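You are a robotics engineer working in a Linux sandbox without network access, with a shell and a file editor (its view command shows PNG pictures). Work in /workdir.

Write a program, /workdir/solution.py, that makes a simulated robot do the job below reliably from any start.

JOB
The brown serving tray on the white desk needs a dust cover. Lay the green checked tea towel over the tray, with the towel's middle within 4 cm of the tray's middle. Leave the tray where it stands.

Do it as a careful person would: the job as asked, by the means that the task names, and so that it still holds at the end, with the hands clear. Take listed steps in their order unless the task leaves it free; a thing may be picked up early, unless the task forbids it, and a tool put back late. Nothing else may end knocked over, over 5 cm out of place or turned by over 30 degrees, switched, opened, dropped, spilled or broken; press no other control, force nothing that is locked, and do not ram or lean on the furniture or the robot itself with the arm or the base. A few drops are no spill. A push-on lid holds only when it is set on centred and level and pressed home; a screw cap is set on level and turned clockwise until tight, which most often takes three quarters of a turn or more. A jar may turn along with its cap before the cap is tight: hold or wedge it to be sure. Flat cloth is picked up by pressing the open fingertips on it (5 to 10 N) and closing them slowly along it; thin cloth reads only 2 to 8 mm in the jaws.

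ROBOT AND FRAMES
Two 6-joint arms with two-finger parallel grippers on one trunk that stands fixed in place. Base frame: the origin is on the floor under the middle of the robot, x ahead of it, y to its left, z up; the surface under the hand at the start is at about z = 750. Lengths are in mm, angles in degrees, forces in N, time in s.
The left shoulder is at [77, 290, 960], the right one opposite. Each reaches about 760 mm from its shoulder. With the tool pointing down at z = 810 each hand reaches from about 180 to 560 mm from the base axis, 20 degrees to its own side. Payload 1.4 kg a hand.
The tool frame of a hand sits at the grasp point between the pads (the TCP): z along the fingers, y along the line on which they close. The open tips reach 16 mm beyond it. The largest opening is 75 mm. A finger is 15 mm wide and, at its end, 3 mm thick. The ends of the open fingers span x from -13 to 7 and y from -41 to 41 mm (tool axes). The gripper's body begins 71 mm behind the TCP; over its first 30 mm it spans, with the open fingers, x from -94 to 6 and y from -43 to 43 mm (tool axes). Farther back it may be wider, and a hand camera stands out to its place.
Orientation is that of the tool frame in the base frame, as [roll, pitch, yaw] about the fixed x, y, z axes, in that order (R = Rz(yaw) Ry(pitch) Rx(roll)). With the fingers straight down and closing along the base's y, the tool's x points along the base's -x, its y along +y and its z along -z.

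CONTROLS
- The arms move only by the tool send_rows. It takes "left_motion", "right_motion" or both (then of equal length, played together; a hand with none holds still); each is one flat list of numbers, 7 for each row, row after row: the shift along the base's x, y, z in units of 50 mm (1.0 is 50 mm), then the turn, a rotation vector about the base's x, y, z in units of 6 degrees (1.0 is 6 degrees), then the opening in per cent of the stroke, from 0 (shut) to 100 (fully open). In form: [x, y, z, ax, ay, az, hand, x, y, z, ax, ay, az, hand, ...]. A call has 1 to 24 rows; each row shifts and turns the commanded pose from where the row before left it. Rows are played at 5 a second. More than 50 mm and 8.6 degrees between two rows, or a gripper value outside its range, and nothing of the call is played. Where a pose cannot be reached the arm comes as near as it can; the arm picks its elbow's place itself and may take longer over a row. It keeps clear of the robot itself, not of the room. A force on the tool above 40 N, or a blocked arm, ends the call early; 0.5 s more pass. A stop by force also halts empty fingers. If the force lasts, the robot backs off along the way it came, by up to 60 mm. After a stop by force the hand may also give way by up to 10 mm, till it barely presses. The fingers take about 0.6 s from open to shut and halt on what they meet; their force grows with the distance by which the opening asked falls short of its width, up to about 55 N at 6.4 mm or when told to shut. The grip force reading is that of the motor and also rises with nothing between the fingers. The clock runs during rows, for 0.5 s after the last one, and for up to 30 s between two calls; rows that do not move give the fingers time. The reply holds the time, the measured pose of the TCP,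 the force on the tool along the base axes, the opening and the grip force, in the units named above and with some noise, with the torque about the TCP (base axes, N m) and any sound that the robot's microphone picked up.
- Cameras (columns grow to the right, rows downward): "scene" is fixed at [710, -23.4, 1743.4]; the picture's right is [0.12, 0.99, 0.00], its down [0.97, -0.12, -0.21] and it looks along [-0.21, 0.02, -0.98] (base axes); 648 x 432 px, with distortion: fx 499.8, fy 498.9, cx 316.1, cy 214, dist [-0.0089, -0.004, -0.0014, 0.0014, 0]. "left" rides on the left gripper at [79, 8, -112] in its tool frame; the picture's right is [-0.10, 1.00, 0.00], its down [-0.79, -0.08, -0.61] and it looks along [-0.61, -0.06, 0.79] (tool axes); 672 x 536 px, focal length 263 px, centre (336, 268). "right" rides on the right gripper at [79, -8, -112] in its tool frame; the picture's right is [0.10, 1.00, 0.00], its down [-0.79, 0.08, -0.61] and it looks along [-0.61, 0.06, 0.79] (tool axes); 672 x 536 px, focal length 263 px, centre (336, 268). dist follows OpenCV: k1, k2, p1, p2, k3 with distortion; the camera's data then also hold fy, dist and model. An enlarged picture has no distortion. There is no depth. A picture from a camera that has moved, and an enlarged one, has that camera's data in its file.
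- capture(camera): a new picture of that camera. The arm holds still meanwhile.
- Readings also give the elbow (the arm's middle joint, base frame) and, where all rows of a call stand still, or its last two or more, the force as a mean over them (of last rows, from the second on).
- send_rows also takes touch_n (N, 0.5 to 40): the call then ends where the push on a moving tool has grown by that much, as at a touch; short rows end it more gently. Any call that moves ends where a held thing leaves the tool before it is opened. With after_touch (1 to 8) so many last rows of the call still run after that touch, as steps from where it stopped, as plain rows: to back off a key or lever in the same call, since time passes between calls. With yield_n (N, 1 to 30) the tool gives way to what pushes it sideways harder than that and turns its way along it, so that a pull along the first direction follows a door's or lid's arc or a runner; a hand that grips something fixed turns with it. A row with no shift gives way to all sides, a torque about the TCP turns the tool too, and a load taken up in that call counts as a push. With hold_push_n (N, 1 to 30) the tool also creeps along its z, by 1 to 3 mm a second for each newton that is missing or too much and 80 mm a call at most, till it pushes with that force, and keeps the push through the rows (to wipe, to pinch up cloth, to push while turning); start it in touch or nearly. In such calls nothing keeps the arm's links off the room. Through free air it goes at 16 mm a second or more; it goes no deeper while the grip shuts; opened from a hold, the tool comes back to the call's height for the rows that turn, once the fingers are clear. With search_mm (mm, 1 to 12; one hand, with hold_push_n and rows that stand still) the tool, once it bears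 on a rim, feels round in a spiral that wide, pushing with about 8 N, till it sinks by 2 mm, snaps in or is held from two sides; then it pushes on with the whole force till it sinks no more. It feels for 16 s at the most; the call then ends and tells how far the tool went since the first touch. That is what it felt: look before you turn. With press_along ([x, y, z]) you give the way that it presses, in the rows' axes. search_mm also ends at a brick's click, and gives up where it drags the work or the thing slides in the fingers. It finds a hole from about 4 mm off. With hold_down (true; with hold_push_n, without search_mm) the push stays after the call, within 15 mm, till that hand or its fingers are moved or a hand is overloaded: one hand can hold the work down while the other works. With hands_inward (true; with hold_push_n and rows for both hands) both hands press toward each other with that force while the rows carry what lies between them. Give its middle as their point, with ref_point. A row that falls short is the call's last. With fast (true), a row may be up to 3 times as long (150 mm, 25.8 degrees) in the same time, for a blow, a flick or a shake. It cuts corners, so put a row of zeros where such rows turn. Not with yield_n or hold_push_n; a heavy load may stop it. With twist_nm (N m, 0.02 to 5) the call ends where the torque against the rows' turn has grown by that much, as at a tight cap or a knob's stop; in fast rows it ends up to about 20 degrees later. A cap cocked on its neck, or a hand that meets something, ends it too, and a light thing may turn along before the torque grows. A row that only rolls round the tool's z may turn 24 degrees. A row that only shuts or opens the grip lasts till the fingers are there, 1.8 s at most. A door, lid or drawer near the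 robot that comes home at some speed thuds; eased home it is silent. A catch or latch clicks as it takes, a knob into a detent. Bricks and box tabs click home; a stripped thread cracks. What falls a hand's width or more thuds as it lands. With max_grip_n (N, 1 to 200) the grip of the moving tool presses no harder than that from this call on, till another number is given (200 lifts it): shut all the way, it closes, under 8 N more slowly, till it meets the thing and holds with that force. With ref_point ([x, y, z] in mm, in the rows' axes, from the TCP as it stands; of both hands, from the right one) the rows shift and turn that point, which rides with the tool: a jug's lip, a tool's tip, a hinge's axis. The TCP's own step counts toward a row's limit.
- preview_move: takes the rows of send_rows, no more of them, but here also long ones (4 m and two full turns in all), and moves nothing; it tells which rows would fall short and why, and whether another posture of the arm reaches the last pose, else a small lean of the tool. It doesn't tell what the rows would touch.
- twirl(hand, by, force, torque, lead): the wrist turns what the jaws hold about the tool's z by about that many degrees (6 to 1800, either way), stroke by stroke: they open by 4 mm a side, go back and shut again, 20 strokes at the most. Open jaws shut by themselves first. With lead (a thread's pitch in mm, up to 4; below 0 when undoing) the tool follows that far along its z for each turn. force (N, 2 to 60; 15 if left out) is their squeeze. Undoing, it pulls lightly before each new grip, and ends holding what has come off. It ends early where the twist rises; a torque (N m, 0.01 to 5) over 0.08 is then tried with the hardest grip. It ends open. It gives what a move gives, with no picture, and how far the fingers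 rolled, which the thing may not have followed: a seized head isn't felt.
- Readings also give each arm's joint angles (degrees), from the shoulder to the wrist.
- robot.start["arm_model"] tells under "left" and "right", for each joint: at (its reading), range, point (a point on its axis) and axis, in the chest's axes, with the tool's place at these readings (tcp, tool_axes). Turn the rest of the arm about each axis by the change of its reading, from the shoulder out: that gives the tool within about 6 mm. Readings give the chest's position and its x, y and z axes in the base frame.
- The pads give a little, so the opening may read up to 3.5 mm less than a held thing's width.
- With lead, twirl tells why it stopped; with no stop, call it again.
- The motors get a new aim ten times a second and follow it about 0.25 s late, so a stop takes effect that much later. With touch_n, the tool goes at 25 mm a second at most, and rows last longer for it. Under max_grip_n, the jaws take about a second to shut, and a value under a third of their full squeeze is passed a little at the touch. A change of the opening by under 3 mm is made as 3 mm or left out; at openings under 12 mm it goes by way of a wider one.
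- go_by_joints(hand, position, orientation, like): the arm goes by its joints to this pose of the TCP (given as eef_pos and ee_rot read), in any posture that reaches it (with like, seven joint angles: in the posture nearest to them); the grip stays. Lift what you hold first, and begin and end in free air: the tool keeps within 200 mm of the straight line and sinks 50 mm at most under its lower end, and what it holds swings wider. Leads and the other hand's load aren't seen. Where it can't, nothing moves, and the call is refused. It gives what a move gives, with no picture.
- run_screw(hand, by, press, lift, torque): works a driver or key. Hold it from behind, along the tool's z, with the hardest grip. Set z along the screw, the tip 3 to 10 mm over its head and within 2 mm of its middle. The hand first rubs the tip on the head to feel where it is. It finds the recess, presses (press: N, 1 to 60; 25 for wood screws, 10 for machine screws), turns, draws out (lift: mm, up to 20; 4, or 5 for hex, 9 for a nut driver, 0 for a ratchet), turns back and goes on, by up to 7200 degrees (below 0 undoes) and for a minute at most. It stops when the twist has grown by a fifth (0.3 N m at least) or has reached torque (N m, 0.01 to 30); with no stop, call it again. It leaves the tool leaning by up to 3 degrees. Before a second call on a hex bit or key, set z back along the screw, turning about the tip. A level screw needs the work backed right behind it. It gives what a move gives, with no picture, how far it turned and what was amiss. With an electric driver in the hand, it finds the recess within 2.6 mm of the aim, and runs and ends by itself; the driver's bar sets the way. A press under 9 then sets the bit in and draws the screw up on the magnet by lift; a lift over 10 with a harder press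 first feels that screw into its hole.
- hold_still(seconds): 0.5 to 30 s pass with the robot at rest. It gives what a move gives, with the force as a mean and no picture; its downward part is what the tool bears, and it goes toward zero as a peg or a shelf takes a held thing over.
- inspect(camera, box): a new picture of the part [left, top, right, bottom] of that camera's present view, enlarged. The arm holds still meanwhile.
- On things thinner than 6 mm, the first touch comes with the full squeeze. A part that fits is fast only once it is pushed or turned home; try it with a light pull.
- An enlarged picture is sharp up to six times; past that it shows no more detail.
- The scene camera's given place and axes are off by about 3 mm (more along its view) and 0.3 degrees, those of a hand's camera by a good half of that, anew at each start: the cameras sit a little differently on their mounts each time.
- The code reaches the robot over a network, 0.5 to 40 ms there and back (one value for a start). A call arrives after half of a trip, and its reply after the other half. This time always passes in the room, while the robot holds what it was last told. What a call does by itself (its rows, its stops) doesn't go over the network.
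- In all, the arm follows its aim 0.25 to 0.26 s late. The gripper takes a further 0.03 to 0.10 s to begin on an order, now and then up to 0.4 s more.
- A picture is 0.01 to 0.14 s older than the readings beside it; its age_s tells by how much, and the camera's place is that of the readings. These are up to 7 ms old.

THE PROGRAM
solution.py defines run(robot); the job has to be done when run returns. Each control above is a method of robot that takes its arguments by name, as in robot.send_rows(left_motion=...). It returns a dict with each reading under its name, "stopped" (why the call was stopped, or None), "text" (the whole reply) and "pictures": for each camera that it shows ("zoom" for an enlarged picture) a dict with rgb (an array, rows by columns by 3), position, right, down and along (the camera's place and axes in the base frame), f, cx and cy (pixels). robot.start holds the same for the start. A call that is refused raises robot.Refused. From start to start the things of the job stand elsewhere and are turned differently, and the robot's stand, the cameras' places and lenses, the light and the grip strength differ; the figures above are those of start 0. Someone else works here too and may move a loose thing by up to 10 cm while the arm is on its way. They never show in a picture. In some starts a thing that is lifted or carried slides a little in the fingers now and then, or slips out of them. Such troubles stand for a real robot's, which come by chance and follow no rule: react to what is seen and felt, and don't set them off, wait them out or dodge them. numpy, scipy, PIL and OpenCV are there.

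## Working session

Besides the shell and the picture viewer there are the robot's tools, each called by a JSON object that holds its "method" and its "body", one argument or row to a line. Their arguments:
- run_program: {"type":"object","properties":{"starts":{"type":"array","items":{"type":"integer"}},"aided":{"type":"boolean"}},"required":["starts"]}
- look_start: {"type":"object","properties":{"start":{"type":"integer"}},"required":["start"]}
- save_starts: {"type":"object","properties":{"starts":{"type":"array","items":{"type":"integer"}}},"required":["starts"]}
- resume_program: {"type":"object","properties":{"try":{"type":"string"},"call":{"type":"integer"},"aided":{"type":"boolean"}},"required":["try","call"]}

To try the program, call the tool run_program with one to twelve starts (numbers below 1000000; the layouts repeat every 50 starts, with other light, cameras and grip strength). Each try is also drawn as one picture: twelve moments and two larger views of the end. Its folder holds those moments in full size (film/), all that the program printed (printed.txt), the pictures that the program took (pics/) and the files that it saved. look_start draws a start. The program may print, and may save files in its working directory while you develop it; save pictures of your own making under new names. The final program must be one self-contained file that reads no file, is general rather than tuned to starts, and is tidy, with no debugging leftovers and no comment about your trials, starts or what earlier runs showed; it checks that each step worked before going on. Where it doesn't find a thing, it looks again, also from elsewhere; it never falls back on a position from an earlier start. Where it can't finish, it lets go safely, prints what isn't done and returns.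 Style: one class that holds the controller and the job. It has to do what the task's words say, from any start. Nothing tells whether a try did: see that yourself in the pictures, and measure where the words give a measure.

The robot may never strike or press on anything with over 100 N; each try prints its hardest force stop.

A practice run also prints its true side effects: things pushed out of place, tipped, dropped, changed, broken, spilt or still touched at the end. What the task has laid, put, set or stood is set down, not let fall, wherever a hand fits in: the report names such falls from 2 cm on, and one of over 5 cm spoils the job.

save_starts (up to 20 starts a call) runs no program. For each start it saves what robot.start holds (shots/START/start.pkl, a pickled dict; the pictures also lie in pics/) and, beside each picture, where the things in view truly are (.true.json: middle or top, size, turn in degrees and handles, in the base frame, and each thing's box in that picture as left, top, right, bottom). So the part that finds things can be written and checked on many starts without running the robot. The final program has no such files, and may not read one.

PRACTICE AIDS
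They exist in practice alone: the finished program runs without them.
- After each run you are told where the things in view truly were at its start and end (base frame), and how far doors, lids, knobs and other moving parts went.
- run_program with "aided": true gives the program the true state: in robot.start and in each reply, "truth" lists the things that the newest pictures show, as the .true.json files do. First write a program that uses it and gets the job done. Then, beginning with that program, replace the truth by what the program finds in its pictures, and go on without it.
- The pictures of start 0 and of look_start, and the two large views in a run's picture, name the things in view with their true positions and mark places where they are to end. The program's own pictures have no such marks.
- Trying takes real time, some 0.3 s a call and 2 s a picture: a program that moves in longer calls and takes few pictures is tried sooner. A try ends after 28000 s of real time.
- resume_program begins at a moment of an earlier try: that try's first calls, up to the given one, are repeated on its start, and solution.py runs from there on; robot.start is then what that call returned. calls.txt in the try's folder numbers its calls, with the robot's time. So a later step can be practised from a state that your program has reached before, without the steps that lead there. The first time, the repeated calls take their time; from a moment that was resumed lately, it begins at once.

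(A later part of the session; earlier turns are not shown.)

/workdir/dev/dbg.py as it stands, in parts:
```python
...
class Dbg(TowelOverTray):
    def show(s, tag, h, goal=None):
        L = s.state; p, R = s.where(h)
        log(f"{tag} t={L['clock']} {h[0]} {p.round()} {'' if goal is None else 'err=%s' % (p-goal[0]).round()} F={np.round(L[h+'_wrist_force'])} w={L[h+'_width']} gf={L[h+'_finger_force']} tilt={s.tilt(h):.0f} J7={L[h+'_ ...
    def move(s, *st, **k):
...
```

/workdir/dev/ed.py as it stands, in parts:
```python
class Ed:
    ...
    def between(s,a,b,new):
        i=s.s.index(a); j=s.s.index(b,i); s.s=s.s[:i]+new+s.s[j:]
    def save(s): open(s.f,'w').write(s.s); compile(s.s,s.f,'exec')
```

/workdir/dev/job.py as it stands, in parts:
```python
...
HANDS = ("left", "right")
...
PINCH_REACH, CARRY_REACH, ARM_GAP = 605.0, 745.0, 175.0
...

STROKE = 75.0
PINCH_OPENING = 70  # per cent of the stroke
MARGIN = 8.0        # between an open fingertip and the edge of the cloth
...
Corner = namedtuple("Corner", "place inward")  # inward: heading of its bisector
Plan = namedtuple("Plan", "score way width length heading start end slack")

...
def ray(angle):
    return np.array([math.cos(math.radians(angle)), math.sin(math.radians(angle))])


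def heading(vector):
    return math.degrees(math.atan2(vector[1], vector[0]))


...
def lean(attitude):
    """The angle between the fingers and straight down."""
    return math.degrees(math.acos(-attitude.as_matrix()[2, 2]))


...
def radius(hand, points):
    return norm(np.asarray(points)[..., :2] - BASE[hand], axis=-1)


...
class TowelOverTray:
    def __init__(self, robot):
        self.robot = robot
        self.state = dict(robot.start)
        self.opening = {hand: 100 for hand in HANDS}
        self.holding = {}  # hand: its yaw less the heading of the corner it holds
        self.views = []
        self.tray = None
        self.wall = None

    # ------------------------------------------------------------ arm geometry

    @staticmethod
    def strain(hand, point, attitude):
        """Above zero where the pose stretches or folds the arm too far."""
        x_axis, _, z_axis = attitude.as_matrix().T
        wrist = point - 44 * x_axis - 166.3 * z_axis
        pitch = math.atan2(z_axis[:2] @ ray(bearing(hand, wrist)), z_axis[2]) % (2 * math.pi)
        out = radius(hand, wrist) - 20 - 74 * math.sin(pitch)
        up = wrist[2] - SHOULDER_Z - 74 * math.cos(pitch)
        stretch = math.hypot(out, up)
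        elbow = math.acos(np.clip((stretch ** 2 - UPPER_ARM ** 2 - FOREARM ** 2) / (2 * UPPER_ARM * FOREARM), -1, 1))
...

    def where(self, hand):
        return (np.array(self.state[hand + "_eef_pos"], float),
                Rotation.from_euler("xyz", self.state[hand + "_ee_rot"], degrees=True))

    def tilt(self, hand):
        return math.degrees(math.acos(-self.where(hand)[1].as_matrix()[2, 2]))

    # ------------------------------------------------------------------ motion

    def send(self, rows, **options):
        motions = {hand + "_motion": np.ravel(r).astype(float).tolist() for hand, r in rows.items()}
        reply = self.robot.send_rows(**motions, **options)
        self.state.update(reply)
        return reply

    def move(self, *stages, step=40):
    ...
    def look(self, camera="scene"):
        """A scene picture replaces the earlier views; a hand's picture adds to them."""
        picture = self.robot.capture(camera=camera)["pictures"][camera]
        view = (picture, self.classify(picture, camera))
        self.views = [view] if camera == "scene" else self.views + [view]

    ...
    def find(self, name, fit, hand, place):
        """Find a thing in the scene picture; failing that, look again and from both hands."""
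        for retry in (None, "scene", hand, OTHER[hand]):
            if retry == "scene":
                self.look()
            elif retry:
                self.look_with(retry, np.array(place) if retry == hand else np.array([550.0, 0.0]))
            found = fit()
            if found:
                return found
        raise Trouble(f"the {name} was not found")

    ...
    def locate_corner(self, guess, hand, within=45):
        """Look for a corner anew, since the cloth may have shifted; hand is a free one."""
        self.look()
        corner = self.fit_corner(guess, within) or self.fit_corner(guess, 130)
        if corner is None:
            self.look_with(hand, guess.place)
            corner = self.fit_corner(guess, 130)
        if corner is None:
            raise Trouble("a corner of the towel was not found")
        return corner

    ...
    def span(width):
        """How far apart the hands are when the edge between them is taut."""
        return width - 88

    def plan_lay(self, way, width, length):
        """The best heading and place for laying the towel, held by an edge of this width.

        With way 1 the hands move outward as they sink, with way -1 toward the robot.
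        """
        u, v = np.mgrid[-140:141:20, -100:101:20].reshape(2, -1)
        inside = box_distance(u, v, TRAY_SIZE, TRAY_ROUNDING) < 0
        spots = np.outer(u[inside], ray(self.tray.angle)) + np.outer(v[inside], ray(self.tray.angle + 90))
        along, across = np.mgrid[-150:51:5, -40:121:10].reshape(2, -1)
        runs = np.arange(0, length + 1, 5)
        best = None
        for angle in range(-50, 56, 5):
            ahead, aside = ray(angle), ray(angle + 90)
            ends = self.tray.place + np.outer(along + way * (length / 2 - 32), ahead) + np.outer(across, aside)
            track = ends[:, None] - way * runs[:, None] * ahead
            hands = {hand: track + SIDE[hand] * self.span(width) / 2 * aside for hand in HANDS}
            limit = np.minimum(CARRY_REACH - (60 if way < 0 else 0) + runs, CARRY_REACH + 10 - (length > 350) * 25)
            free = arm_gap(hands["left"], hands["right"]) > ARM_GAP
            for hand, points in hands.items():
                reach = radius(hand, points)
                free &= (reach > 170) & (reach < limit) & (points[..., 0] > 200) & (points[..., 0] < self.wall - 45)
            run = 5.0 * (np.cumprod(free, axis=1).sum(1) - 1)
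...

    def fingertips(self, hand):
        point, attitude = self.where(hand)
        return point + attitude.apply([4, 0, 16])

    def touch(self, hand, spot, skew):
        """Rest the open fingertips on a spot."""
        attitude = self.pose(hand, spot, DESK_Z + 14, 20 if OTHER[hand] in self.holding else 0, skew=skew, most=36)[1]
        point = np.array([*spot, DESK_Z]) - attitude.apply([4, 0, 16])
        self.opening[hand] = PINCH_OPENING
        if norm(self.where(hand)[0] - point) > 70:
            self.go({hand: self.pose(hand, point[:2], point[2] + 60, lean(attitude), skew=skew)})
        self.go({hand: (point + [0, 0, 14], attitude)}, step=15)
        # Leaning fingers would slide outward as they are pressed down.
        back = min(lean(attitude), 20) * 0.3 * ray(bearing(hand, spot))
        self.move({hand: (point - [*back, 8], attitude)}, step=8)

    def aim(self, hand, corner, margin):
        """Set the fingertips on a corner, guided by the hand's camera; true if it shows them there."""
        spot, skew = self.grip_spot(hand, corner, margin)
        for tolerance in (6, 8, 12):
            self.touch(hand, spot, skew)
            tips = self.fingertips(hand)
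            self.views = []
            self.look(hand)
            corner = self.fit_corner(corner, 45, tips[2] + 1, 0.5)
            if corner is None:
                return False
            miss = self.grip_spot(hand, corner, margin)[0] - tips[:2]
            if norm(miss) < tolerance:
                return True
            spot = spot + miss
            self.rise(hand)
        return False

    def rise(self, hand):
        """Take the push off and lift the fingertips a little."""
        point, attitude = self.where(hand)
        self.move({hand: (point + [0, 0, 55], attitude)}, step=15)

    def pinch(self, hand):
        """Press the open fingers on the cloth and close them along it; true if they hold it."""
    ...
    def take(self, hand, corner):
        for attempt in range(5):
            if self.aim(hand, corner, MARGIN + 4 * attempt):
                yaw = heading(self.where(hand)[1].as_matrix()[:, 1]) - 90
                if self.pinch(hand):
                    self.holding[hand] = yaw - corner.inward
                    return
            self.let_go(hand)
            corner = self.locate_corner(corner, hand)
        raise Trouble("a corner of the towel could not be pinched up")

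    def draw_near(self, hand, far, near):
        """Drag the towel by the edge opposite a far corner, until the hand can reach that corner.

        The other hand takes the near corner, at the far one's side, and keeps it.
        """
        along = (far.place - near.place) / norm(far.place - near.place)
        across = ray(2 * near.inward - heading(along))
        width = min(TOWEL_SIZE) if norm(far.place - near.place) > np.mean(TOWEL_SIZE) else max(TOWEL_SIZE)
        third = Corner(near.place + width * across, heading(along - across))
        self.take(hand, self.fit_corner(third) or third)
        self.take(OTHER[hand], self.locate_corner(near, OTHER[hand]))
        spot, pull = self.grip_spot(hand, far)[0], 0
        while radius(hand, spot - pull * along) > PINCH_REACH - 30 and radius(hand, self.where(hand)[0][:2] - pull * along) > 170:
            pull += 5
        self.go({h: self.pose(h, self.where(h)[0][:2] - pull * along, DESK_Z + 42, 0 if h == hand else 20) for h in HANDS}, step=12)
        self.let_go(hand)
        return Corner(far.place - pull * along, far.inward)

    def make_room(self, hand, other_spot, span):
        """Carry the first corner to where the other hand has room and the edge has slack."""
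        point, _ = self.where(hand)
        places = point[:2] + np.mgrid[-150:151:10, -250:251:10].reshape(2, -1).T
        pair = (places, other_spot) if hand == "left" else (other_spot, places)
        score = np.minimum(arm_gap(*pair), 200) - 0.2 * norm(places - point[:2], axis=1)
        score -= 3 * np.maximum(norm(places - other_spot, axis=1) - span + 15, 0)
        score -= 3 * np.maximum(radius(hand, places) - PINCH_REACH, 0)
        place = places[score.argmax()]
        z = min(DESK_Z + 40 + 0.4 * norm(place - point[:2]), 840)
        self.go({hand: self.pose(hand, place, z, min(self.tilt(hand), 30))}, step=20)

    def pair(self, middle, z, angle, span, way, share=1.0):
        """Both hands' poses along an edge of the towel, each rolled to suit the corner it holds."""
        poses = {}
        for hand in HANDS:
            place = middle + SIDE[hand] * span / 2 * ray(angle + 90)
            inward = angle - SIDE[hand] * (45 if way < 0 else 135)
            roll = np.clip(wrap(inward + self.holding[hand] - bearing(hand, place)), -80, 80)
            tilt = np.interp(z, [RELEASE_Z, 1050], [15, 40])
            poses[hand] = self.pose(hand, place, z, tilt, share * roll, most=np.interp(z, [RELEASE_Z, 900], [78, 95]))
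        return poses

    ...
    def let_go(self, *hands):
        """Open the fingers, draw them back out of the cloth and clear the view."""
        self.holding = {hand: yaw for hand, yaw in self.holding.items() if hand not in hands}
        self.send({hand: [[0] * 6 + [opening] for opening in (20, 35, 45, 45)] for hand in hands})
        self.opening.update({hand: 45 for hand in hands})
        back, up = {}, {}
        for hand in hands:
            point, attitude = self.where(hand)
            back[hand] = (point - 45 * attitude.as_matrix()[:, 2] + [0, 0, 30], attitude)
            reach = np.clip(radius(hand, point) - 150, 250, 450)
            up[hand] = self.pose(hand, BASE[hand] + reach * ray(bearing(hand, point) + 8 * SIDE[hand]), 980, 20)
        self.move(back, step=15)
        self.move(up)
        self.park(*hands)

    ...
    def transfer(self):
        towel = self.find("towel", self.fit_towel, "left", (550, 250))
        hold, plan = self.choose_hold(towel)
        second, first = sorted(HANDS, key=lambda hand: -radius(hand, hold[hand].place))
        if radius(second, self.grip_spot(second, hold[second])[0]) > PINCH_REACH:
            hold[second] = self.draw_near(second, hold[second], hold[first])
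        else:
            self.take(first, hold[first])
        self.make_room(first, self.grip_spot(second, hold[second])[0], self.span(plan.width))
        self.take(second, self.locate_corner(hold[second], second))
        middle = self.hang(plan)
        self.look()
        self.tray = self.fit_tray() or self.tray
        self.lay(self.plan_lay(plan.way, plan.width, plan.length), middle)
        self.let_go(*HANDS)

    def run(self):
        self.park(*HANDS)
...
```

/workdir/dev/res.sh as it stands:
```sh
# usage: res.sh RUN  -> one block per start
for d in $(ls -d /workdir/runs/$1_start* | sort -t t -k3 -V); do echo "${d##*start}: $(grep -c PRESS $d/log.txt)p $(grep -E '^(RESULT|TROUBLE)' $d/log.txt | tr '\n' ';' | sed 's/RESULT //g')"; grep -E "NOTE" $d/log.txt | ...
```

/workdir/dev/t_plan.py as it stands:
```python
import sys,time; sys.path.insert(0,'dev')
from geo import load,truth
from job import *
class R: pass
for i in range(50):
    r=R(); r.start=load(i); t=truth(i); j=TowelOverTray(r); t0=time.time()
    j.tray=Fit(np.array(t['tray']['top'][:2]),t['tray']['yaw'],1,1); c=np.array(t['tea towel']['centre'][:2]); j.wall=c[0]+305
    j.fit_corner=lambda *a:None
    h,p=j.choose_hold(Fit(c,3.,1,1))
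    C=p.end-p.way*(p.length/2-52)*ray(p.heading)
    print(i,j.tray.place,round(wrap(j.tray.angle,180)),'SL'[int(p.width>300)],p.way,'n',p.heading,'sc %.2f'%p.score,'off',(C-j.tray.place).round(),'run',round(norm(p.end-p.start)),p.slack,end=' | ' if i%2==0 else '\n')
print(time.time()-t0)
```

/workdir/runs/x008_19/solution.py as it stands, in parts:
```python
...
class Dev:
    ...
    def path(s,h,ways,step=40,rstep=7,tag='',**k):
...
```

View /workdir/runs/019_start12/film.png

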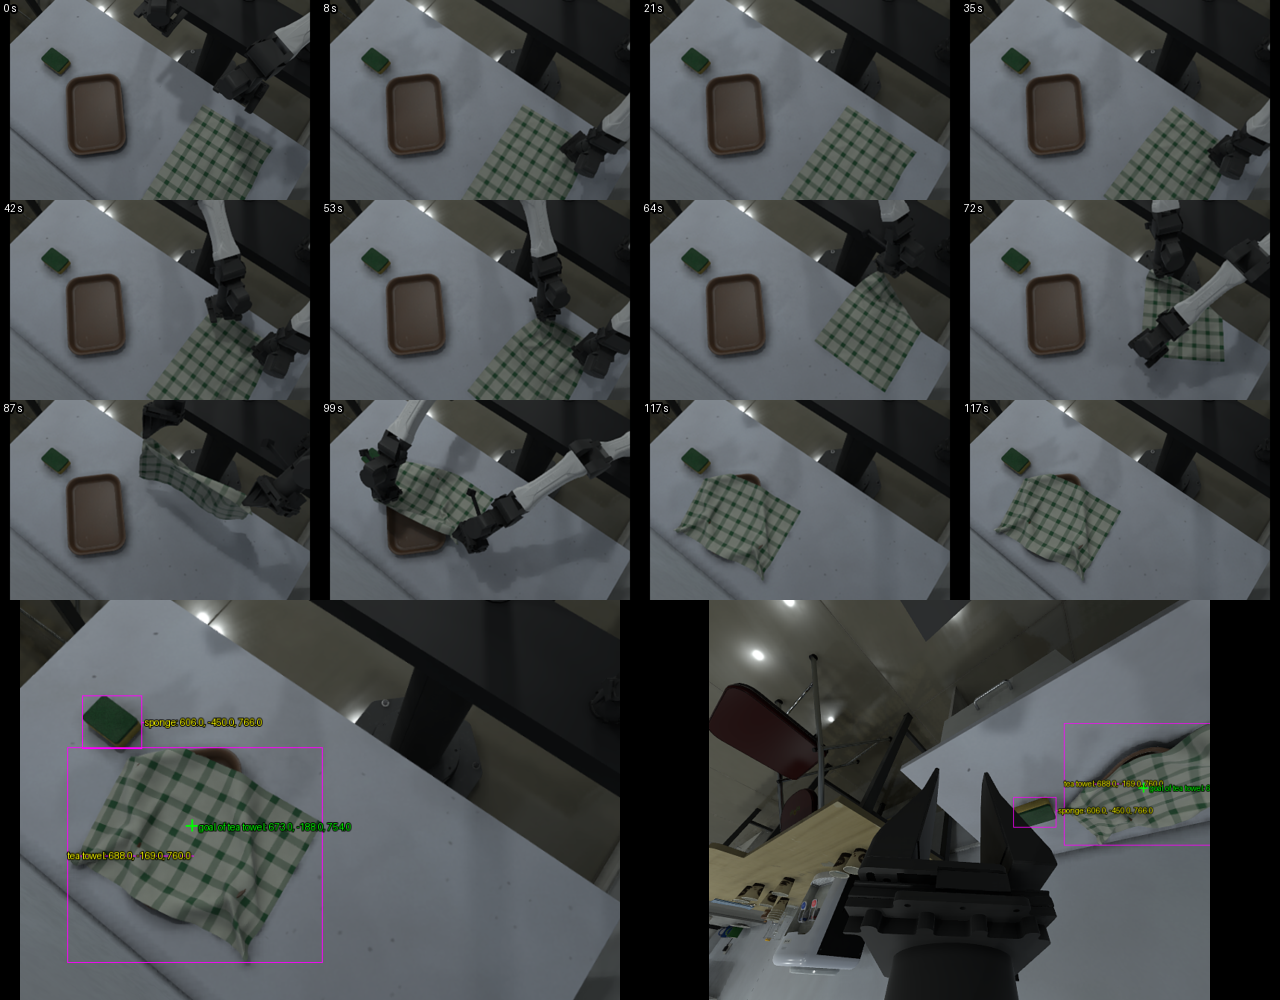

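```bash
cd /workdir && python3 - <<'E'
import sys; sys.path.insert(0,'dev'); from ed import Ed
e=Ed()
e.rep('math.acos(-attitude.as_matrix()[2, 2])','math.acos(np.clip(-attitude.as_matrix()[2, 2], -1, 1))')
e.between('    def tilt(self','    # ------------------------------------------------------------------ motion','''    def fingertips(self, hand):
        point, attitude = self.where(hand)
        return point + attitude.apply(FINGERTIP)

''')
e.between('''    def fingertips(self, hand):
        point, attitude = self.where(hand)
        return point + attitude.apply([4, 0, 16])''','    def touch(','')
e.rep('attitude.apply([4, 0, 16])','attitude.apply(FINGERTIP)')
e.rep('STROKE = 75.0\n','STROKE, FINGERTIP = 75.0, (4.0, 0.0, 16.0)\n')
e.rep('min(self.tilt(hand), 30)','min(lean(self.where(hand)[1]), 30)')
e.rep('Plan = namedtuple','Grip = namedtuple("Grip", "twist inset")       # the hand\'s yaw against the corner, and how far in it holds\nPlan = namedtuple')
e.rep("self.holding = {}  # hand: its yaw less the heading of the corner it holds","self.holding = {}")
e.between('    @staticmethod\n    def span(','    def plan_lay(','''    def span(self, width):
        """How far apart the hands are when the edge between them is all but taut."""
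        return width - 18 - sum(self.holding[hand].inset if hand in self.holding else 45 for hand in HANDS)

''')
e.rep('''guided by the hand's camera; true if it shows them there."""''','''guided by the hand's camera; returns the grip that they would take."""''')
e.rep('''            if corner is None:
                return False
            miss''','''            if corner is None:
                break
            miss''')
e.rep('''                return True
            spot = spot + miss
            self.rise(hand)
        return False
''','''                closing = self.where(hand)[1].as_matrix()[:, 1]
                depth = (tips[:2] - corner.place) @ ray(corner.inward) + STROKE * PINCH_OPENING / 200
                return Grip(heading(closing) - 90 - corner.inward, depth / math.sqrt(2))
            spot = spot + miss
            self.rise(hand)
        return None
''')
e.between('            if self.aim(hand, corner, MARGIN','            self.let_go(hand)\n            corner = self.locate_corner(corner, hand)','''            grip = self.aim(hand, corner, MARGIN + 3 * attempt)
            if grip and self.pinch(hand):
                self.holding[hand] = grip
                return
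''')
e.rep('self.holding[hand] - bearing','self.holding[hand].twist - bearing')
e.rep('{hand: yaw for hand, yaw in self.holding.items() if hand not in hands}','{hand: grip for hand, grip in self.holding.items() if hand not in hands}')
e.rep('way * (length / 2 - 32)','way * (length / 2 - 48)')
e.rep('''        while radius(hand, spot - pull * along) > PINCH_REACH - 30 and radius(hand, self.where(hand)[0][:2] - pull * along) > 170:
''','''        while radius(hand, spot - pull * along) > PINCH_REACH - 30 and min(self.where(h)[0][0] for h in HANDS) - pull * along[0] > 225:
''')
e.rep('''        self.let_go(*HANDS)

    def run''','''        self.look()
        self.let_go(*HANDS)

    def run''')
e.rep("runs = np.arange(0, length + 1, 5)","runs = np.arange(0, length + 41, 5)")
e.save()
d=Ed('/workdir/dev/dbg.py'); d.rep("s.tilt(h)","lean(R)"); d.save()
E
sed -i 's/p.length\/2-52/p.length\/2-48/' dev/t_plan.py; python3 dev/t_plan.py; cat dev/job.py dev/dbg.py > solution.py
```

```text
0 [ 655. -194.] 33 L 1 n 10 sc 0.93 off [0. 0.] run 335 0 | 1 [ 434. -147.] -41 L 1 n 40 sc 0.98 off [0. 0.] run 275 0
2 [ 542. -125.] -49 L 1 n 35 sc 1.00 off [0. 0.] run 335 0 | 3 [ 653. -265.] 21 L 1 n 20 sc 0.92 off [0. 0.] run 335 0
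4 [ 404. -186.] 74 L 1 n 0 sc 0.98 off [0. 0.] run 275 0 | 5 [ 407. -136.] 42 S -1 n 20 sc 0.98 off [0. 0.] run 455 0
6 [ 663. -342.] -48 L 1 n 30 sc 0.86 off [-35.  -9.] run 235 20 | 7 [ 766. -185.] -81 L 1 n 15 sc 0.49 off [-99. -16.] run 335 70
8 [ 538. -172.] 67 L 1 n -15 sc 1.00 off [0. 0.] run 335 0 | 9 [ 502. -156.] 56 L 1 n -25 sc 0.99 off [0. 0.] run 335 0
10 [ 497. -380.] 13 L 1 n 5 sc 0.92 off [0. 0.] run 335 0 | 11 [ 415. -185.] -16 S -1 n -5 sc 0.98 off [0. 0.] run 400 0
12 [ 673. -188.] 45 L 1 n 15 sc 0.92 off [-5. -1.] run 335 0 | 13 [ 439. -135.] 21 S -1 n 15 sc 1.00 off [0. 0.] run 455 0
14 [ 630. -271.] -81 L 1 n 15 sc 1.00 off [0. 0.] run 335 0 | 15 [396. -68.] 88 L 1 n 5 sc 0.99 off [0. 0.] run 280 0
16 [ 375. -230.] -11 S -1 n 5 sc 0.98 off [5. 0.] run 450 0 | 17 [ 473. -154.] -26 S -1 n -5 sc 0.96 off [0. 0.] run 365 0
18 [ 531. -376.] 39 L 1 n 10 sc 0.93 off [0. 0.] run 335 0 | 19 [ 693. -185.] -17 L 1 n 15 sc 0.85 off [-27.   3.] run 335 10
20 [ 445. -400.] -5 L 1 n 0 sc 0.91 off [0. 0.] run 310 0 | 21 [ 556. -239.] -58 L 1 n 25 sc 1.00 off [0. 0.] run 335 0
22 [ 522. -255.] -78 L 1 n 10 sc 1.01 off [0. 0.] run 335 0 | 23 [ 714. -136.] 61 L 1 n 10 sc 0.85 off [-36.   4.] run 335 20
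24 [ 617. -470.] 88 L 1 n 25 sc 0.32 off [-34.  84.] run 225 0 | 25 [477. -95.] 16 S -1 n 10 sc 1.00 off [0. 0.] run 440 0
26 [ 457. -195.] -64 L 1 n 15 sc 1.00 off [0. 0.] run 320 0 | 27 [ 550. -217.] -34 L 1 n 35 sc 0.97 off [0. 0.] run 295 0
28 [ 404. -258.] -68 L 1 n 10 sc 0.99 off [0. 0.] run 275 0 | 29 [ 536. -218.] -76 L 1 n 10 sc 1.01 off [0. 0.] run 335 0
30 [ 491. -260.] 88 L 1 n 5 sc 1.00 off [0. 0.] run 335 0 | 31 [ 536. -150.] -40 L 1 n 35 sc 0.99 off [0. 0.] run 335 0
32 [ 527. -449.] 11 L 1 n 15 sc 0.74 off [-10.  39.] run 250 0 | 33 [ 503. -244.] 85 L 1 n 5 sc 1.00 off [0. 0.] run 335 0
34 [ 482. -251.] -20 L 1 n 20 sc 0.93 off [0. 0.] run 335 0 | 35 [ 435. -228.] 47 L 1 n -45 sc 0.97 off [0. 0.] run 255 0
36 [ 561. -315.] -5 L 1 n 10 sc 0.93 off [0. 0.] run 335 0 | 37 [ 689. -138.] -71 L 1 n 10 sc 0.98 off [-10.  -2.] run 335 0
38 [ 434. -116.] -82 L 1 n 10 sc 1.00 off [0. 0.] run 310 0 | 39 [ 498. -202.] -3 S -1 n 10 sc 0.98 off [0. 0.] run 365 0
40 [ 596. -178.] -32 L 1 n 25 sc 0.96 off [0. 0.] run 335 0 | 41 [ 608. -194.] 39 L 1 n 0 sc 0.93 off [0. 0.] run 335 0
42 [ 477. -237.] 20 S -1 n 10 sc 0.96 off [-2. 10.] run 375 0 | 43 [644. -94.] 66 L 1 n -5 sc 0.99 off [0. 0.] run 335 0
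44 [ 395. -211.] -47 L 1 n 20 sc 0.97 off [0. 0.] run 250 0 | 45 [ 591. -275.] -22 L 1 n 25 sc 0.94 off [0. 0.] run 335 0
46 [ 570. -227.] -7 L 1 n 30 sc 0.93 off [0. 0.] run 335 0 | 47 [ 503. -224.] 75 L 1 n -5 sc 1.00 off [0. 0.] run 335 0
48 [ 707. -243.] -72 L 1 n 20 sc 0.80 off [-55.  -9.] run 335 40 | 49 [ 374. -196.] 40 S -1 n 10 sc 0.95 off [5. 1.] run 455 0
0.9823150634765625
```

{"method": "run_program", "body": {
  "starts": [50,52,53,55,56,57,59,60,61,63,69,89],
  "aided": true
}}

```text
start 50: the program ran to its end; ended at 96 s after 54 calls; force stops 0; side effects: none; picture: runs/020_start50/film.png
truly, at the start (base frame, mm): tea towel middle [550.0, 221.0, 751.0], its own corners [[337.0, 357.0, 752.0], [350.0, 62.0, 751.0], [766.0, 85.0, 754.0], [748.0, 382.0, 752.0]], 99% lying open; tray top [655.0, -194.0, 754.0], turned -147.0 degrees; serving tray middle [655.0, -194.0, 761.0], turned -147.0 degrees
truly, at the end (base frame, mm): tea towel middle [675.0, -207.0, 761.0], its own corners [[614.0, -440.0, 754.0], [846.0, -347.0, 759.0], [759.0, 14.0, 756.0], [487.0, -59.0, 751.0]], 84% lying open; tray top [655.0, -194.0, 754.0], turned -147.0 degrees; sponge middle [591.0, -500.0, 766.0]
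The towel's middle is 18 mm from the tray's and 96% of the tray is covered.

start 52: the program ran to its end; ended at 101 s after 54 calls; force stops 0; side effects: none; picture: runs/020_start52/film.png
truly, at the start (base frame, mm): tea towel middle [500.0, 221.0, 751.0], its own corners [[287.0, 357.0, 752.0], [300.0, 62.0, 751.0], [716.0, 85.0, 754.0], [698.0, 382.0, 752.0]], 99% lying open; tray top [542.0, -125.0, 754.0], turned -49.0 degrees; serving tray middle [542.0, -125.0, 761.0], turned -49.0 degrees; sponge middle [400.0, -405.0, 766.0]
truly, at the end (base frame, mm): tea towel middle [538.0, -127.0, 763.0], its own corners [[534.0, -374.0, 752.0], [734.0, -235.0, 751.0], [582.0, 63.0, 751.0], [349.0, -20.0, 753.0]], 79% lying open; tray top [542.0, -125.0, 754.0], turned -49.0 degrees; sponge middle [400.0, -405.0, 766.0]
The towel's middle is 15 mm from the tray's and 100% of the tray is covered.

start 53: the program ran to its end; ended at 184 s after 96 calls; force stops 0; side effects: none; picture: runs/020_start53/film.png
truly, at the start (base frame, mm): tea towel middle [550.0, 171.0, 751.0], its own corners [[337.0, 307.0, 752.0], [350.0, 12.0, 751.0], [766.0, 35.0, 754.0], [748.0, 332.0, 752.0]], 99% lying open; tray top [653.0, -265.0, 754.0], turned 21.0 degrees; serving tray middle [653.0, -265.0, 761.0], turned 21.0 degrees
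truly, at the end (base frame, mm): tea towel middle [677.0, -263.0, 760.0], its own corners [[674.0, -421.0, 752.0], [857.0, -385.0, 764.0], [736.0, -45.0, 752.0], [461.0, -149.0, 752.0]], 82% lying open; tray top [653.0, -265.0, 754.0], turned 21.0 degrees
The towel's middle is 16 mm from the tray's and 94% of the tray is covered.

start 55: the program ran to its end; ended at 74 s after 43 calls; force stops 0; side effects: none; picture: runs/020_start55/film.png
truly, at the start (base frame, mm): tea towel middle [500.0, 221.0, 751.0], its own corners [[287.0, 357.0, 752.0], [300.0, 62.0, 751.0], [716.0, 85.0, 754.0], [698.0, 382.0, 752.0]], 99% lying open; tray top [407.0, -136.0, 754.0], turned -138.0 degrees; serving tray middle [407.0, -136.0, 761.0], turned -138.0 degrees
truly, at the end (base frame, mm): tea towel middle [425.0, -133.0, 762.0], its own corners [[206.0, -85.0, 751.0], [281.0, -313.0, 759.0], [654.0, -221.0, 754.0], [512.0, 1.0, 752.0]], 83% lying open; tray top [407.0, -136.0, 754.0], turned -138.0 degrees; sponge middle [284.0, -500.0, 766.0]; serving tray middle [407.0, -136.0, 761.0], turned -138.0 degrees
The towel's middle is 28 mm from the tray's and 100% of the tray is covered.

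start 56: the program ran to its end; ended at 110 s after 53 calls; force stops 0; side effects: none; picture: runs/020_start56/film.png
truly, at the start (base frame, mm): tea towel middle [550.0, 171.0, 751.0], its own corners [[337.0, 307.0, 752.0], [350.0, 12.0, 751.0], [766.0, 35.0, 754.0], [748.0, 332.0, 752.0]], 99% lying open; tray top [663.0, -342.0, 754.0], turned -48.0 degrees
truly, at the end (base frame, mm): tea towel middle [658.0, -363.0, 761.0], its own corners [[675.0, -601.0, 752.0], [857.0, -452.0, 754.0], [646.0, -142.0, 751.0], [421.0, -296.0, 752.0]], 83% lying open; tray top [663.0, -342.0, 754.0], turned -48.0 degrees; sponge middle [450.0, -632.0, 766.0]
The towel's middle is 23 mm from the tray's and 100% of the tray is covered.

start 57: the program ran to its end; ended at 147 s after 72 calls; force stops 0; side effects: none; picture: runs/020_start57/film.png
truly, at the start (base frame, mm): tea towel middle [600.0, 171.0, 751.0], its own corners [[387.0, 307.0, 752.0], [400.0, 12.0, 751.0], [816.0, 35.0, 754.0], [798.0, 331.0, 752.0]], 99% lying open; tray top [766.0, -185.0, 754.0], turned -81.0 degrees
truly, at the end (base frame, mm): tea towel middle [724.0, -191.0, 764.0], its own corners [[704.0, -418.0, 753.0], [810.0, -345.0, 786.0], [766.0, -2.0, 752.0], [544.0, -39.0, 751.0]], 65% lying open; tray top [766.0, -185.0, 754.0], turned -81.0 degrees; sponge middle [577.0, -550.0, 766.0]
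The towel's middle is 63 mm from the tray's and 74% of the tray is covered.

start 59: the program ran to its end; ended at 90 s after 50 calls; force stops 0; side effects: none; picture: runs/020_start59/film.png
truly, at the start (base frame, mm): tea towel middle [600.0, 221.0, 751.0], its own corners [[387.0, 357.0, 752.0], [400.0, 62.0, 751.0], [816.0, 85.0, 754.0], [798.0, 381.0, 752.0]], 99% lying open; tray top [502.0, -156.0, 754.0], turned 56.0 degrees; serving tray middle [502.0, -156.0, 761.0], turned 56.0 degrees; sponge middle [414.0, -500.0, 766.0]
truly, at the end (base frame, mm): tea towel middle [482.0, -157.0, 760.0], its own corners [[297.0, -289.0, 710.0], [535.0, -387.0, 754.0], [686.0, -33.0, 761.0], [450.0, 84.0, 752.0]], 85% lying open; tray top [502.0, -156.0, 754.0], turned 56.0 degrees; sponge middle [414.0, -500.0, 766.0]
The towel's middle is 32 mm from the tray's and 100% of the tray is covered.

start 60: the program ran to its end; ended at 103 s after 52 calls; force stops 0; side effects: none; picture: runs/020_start60/film.png
truly, at the start (base frame, mm): tea towel middle [500.0, 171.0, 751.0], its own corners [[287.0, 307.0, 752.0], [300.0, 12.0, 751.0], [716.0, 35.0, 754.0], [698.0, 332.0, 752.0]], 99% lying open; tray top [497.0, -380.0, 754.0], turned -167.0 degrees; serving tray middle [497.0, -380.0, 761.0], turned -167.0 degrees; sponge middle [400.0, -587.0, 766.0]
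truly, at the end (base frame, mm): tea towel middle [486.0, -389.0, 761.0], its own corners [[388.0, -604.0, 767.0], [632.0, -559.0, 751.0], [607.0, -182.0, 754.0], [314.0, -216.0, 751.0]], 85% lying open; tray top [497.0, -380.0, 754.0], turned -167.0 degrees; sponge middle [441.0, -588.0, 766.0]; serving tray middle [497.0, -380.0, 761.0], turned -167.0 degrees
The towel's middle is 21 mm from the tray's and 92% of the tray is covered.

start 61: the program ran to its end; ended at 69 s after 42 calls; force stops 0; side effects: none; picture: runs/020_start61/film.png
truly, at the start (base frame, mm): tea towel middle [550.0, 221.0, 751.0], its own corners [[337.0, 357.0, 752.0], [350.0, 62.0, 751.0], [766.0, 85.0, 754.0], [748.0, 382.0, 752.0]], 99% lying open; tray top [415.0, -185.0, 754.0], turned 164.0 degrees; serving tray middle [415.0, -185.0, 761.0], turned 164.0 degrees; sponge middle [383.0, -500.0, 766.0]
truly, at the end (base frame, mm): tea towel middle [414.0, -186.0, 758.0], its own corners [[239.0, -51.0, 711.0], [256.0, -292.0, 686.0], [602.0, -348.0, 755.0], [621.0, -54.0, 752.0]], 83% lying open; tray top [415.0, -185.0, 754.0], turned 164.0 degrees; sponge middle [383.0, -500.0, 766.0]; serving tray middle [415.0, -185.0, 761.0], turned 164.0 degrees
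The towel's middle is 8 mm from the tray's and 100% of the tray is covered.

start 63: the program ran to its end; ended at 77 s after 43 calls; force stops 0; side effects: none; picture: runs/020_start63/film.png
truly, at the start (base frame, mm): tea towel middle [550.0, 271.0, 751.0], its own corners [[337.0, 407.0, 752.0], [350.0, 112.0, 751.0], [766.0, 135.0, 754.0], [748.0, 432.0, 752.0]], 99% lying open; tray top [439.0, -135.0, 754.0], turned 21.0 degrees; serving tray middle [439.0, -135.0, 761.0], turned 21.0 degrees
truly, at the end (base frame, mm): tea towel middle [462.0, -140.0, 761.0], its own corners [[247.0, -68.0, 749.0], [287.0, -309.0, 756.0], [686.0, -249.0, 755.0], [629.0, 43.0, 752.0]], 88% lying open; tray top [439.0, -135.0, 754.0], turned 21.0 degrees; sponge middle [303.0, -450.0, 766.0]; serving tray middle [439.0, -135.0, 761.0], turned 21.0 degrees
The towel's middle is 33 mm from the tray's and 100% of the tray is covered.

start 69: the program ran to its end; ended at 105 s after 46 calls; force stops 0; side effects: none; picture: runs/020_start69/film.png
truly, at the start (base frame, mm): tea towel middle [550.0, 171.0, 751.0], its own corners [[337.0, 307.0, 752.0], [350.0, 12.0, 751.0], [766.0, 35.0, 754.0], [748.0, 332.0, 752.0]], 99% lying open; tray top [693.0, -185.0, 754.0], turned -17.0 degrees; serving tray middle [693.0, -185.0, 761.0], turned -17.0 degrees
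truly, at the end (base frame, mm): tea towel middle [664.0, -187.0, 759.0], its own corners [[573.0, -416.0, 752.0], [855.0, -333.0, 751.0], [770.0, 28.0, 761.0], [562.0, -90.0, 752.0]], 88% lying open; tray top [693.0, -185.0, 754.0], turned -17.0 degrees; sponge middle [526.0, -550.0, 766.0]
The towel's middle is 30 mm from the tray's and 91% of the tray is covered.

start 89: the program ran to its end; ended at 64 s after 35 calls; force stops 0; side effects: none; picture: runs/020_start89/film.png
truly, at the start (base frame, mm): tea towel middle [500.0, 271.0, 751.0], its own corners [[287.0, 407.0, 752.0], [300.0, 112.0, 751.0], [716.0, 135.0, 754.0], [698.0, 432.0, 752.0]], 99% lying open; tray top [498.0, -202.0, 754.0], turned -3.0 degrees; serving tray middle [498.0, -202.0, 761.0], turned -3.0 degrees
truly, at the end (base frame, mm): tea towel middle [498.0, -201.0, 763.0], its own corners [[333.0, -137.0, 751.0], [321.0, -349.0, 753.0], [721.0, -292.0, 755.0], [605.0, -20.0, 752.0]], 75% lying open; tray top [498.0, -202.0, 754.0], turned -3.0 degrees; sponge middle [540.0, -450.0, 766.0]; serving tray middle [498.0, -202.0, 761.0], turned -3.0 degrees
The towel's middle is 13 mm from the tray's and 99% of the tray is covered.
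```

```bash
cd /workdir && bash dev/res.sh 020; python3 dev/fin.py 020 4
```

```text
50: 3p seen [ 10. -14.] cover 0.963 true [ 20. -13.] |24| open 0.84 way 1 w 418.0 n 15 al/ac 16,-18;
52: 3p seen [ -8. -13.] cover 0.996 true [-4. -2.] |4| open 0.79 way 1 w 418.0 n 30 al/ac -4,0;
53: 5p seen [13. 10.] cover 0.937 true [24.  2.] |24| open 0.82 way 1 w 418.0 n 20 al/ac 23,-6;
  NOTE right hand out of reach, approached as far as the arm can: row 8 (row 8: the arm is stretched; short by 3.0 mm and 7.0 degrees) [37.3, 65.2, 0.
55: 2p seen [28.  3.] cover 0.999 true [18.  3.] |18| open 0.83 way -1 w 296.0 n 20 al/ac 18,-3;
56: 3p seen [-12. -19.] cover 1.0 true [ -5. -21.] |22| open 0.83 way 1 w 418.0 n 30 al/ac -15,-16;
  NOTE right hand out of reach, approached as far as the arm can: row 3 (row 3: the arm is stretched; short by 3.0 mm and 7.0 degrees) [43.4, 66.9, 0.
57: 3p seen [-63.  -4.] cover 0.736 true [-42.  -6.] |42| open 0.65 way 1 w 418.0 n 15 al/ac -42,5;
59: 3p seen [-32.  -2.] cover 1.0 true [-20.  -1.] |20| open 0.85 way 1 w 418.0 n -25 al/ac -18,-9;
60: 3p seen [-21.  -3.] cover 0.921 true [-11.  -9.] |14| open 0.85 way 1 w 418.0 n 5 al/ac -12,-8;
61: 2p seen [ 8. -0.] cover 1.0 true [-1. -1.] |1| open 0.83 way -1 w 296.0 n 0 al/ac -1,-1;
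  NOTE left hand out of reach, approached as far as the arm can: row 14 (row 14: the arm is stretched; short by 17.0 mm and 2.0 degrees) [31.2, 56.2, 
  NOTE left hand out of reach, approached as far as the arm can: row 1 (row 1: the arm is stretched; short by 15.0 mm and 2.0 degrees) [31.3, 57.6, 0.
  NOTE left hand out of reach, approached as far as the arm can: row 1 (row 1: the arm is stretched; short by 15.0 mm and 2.0 degrees) [31.4, 57.8, 0.
63: 2p seen [33. -6.] cover 1.0 true [23. -5.] |24| open 0.88 way -1 w 296.0 n 15 al/ac 21,-11;
69: 3p seen [-28. -11.] cover 0.915 true [-29.  -2.] |29| open 0.88 way 1 w 418.0 n 15 al/ac -29,6;
89: 2p seen [12. -3.] cover 0.991 true [0. 1.] |1| open 0.75 way -1 w 296.0 n 10 al/ac 0,1;
  NOTE left hand out of reach, approached as far as the arm can: row 14 (row 14: the arm is stretched; short by 6.0 mm and 1.0 degrees) [28.6, 57.7, 0
  NOTE left hand out of reach, approached as far as the arm can: row 1 (row 1: the arm is stretched; short by 25.0 mm and 3.0 degrees) [28.7, 57.5, 0.
  NOTE left hand out of reach, approached as far as the arm can: row 2 (row 2: the arm is stretched; short by 11.0 mm and 1.0 degrees) [28.9, 59.7, 0.
```

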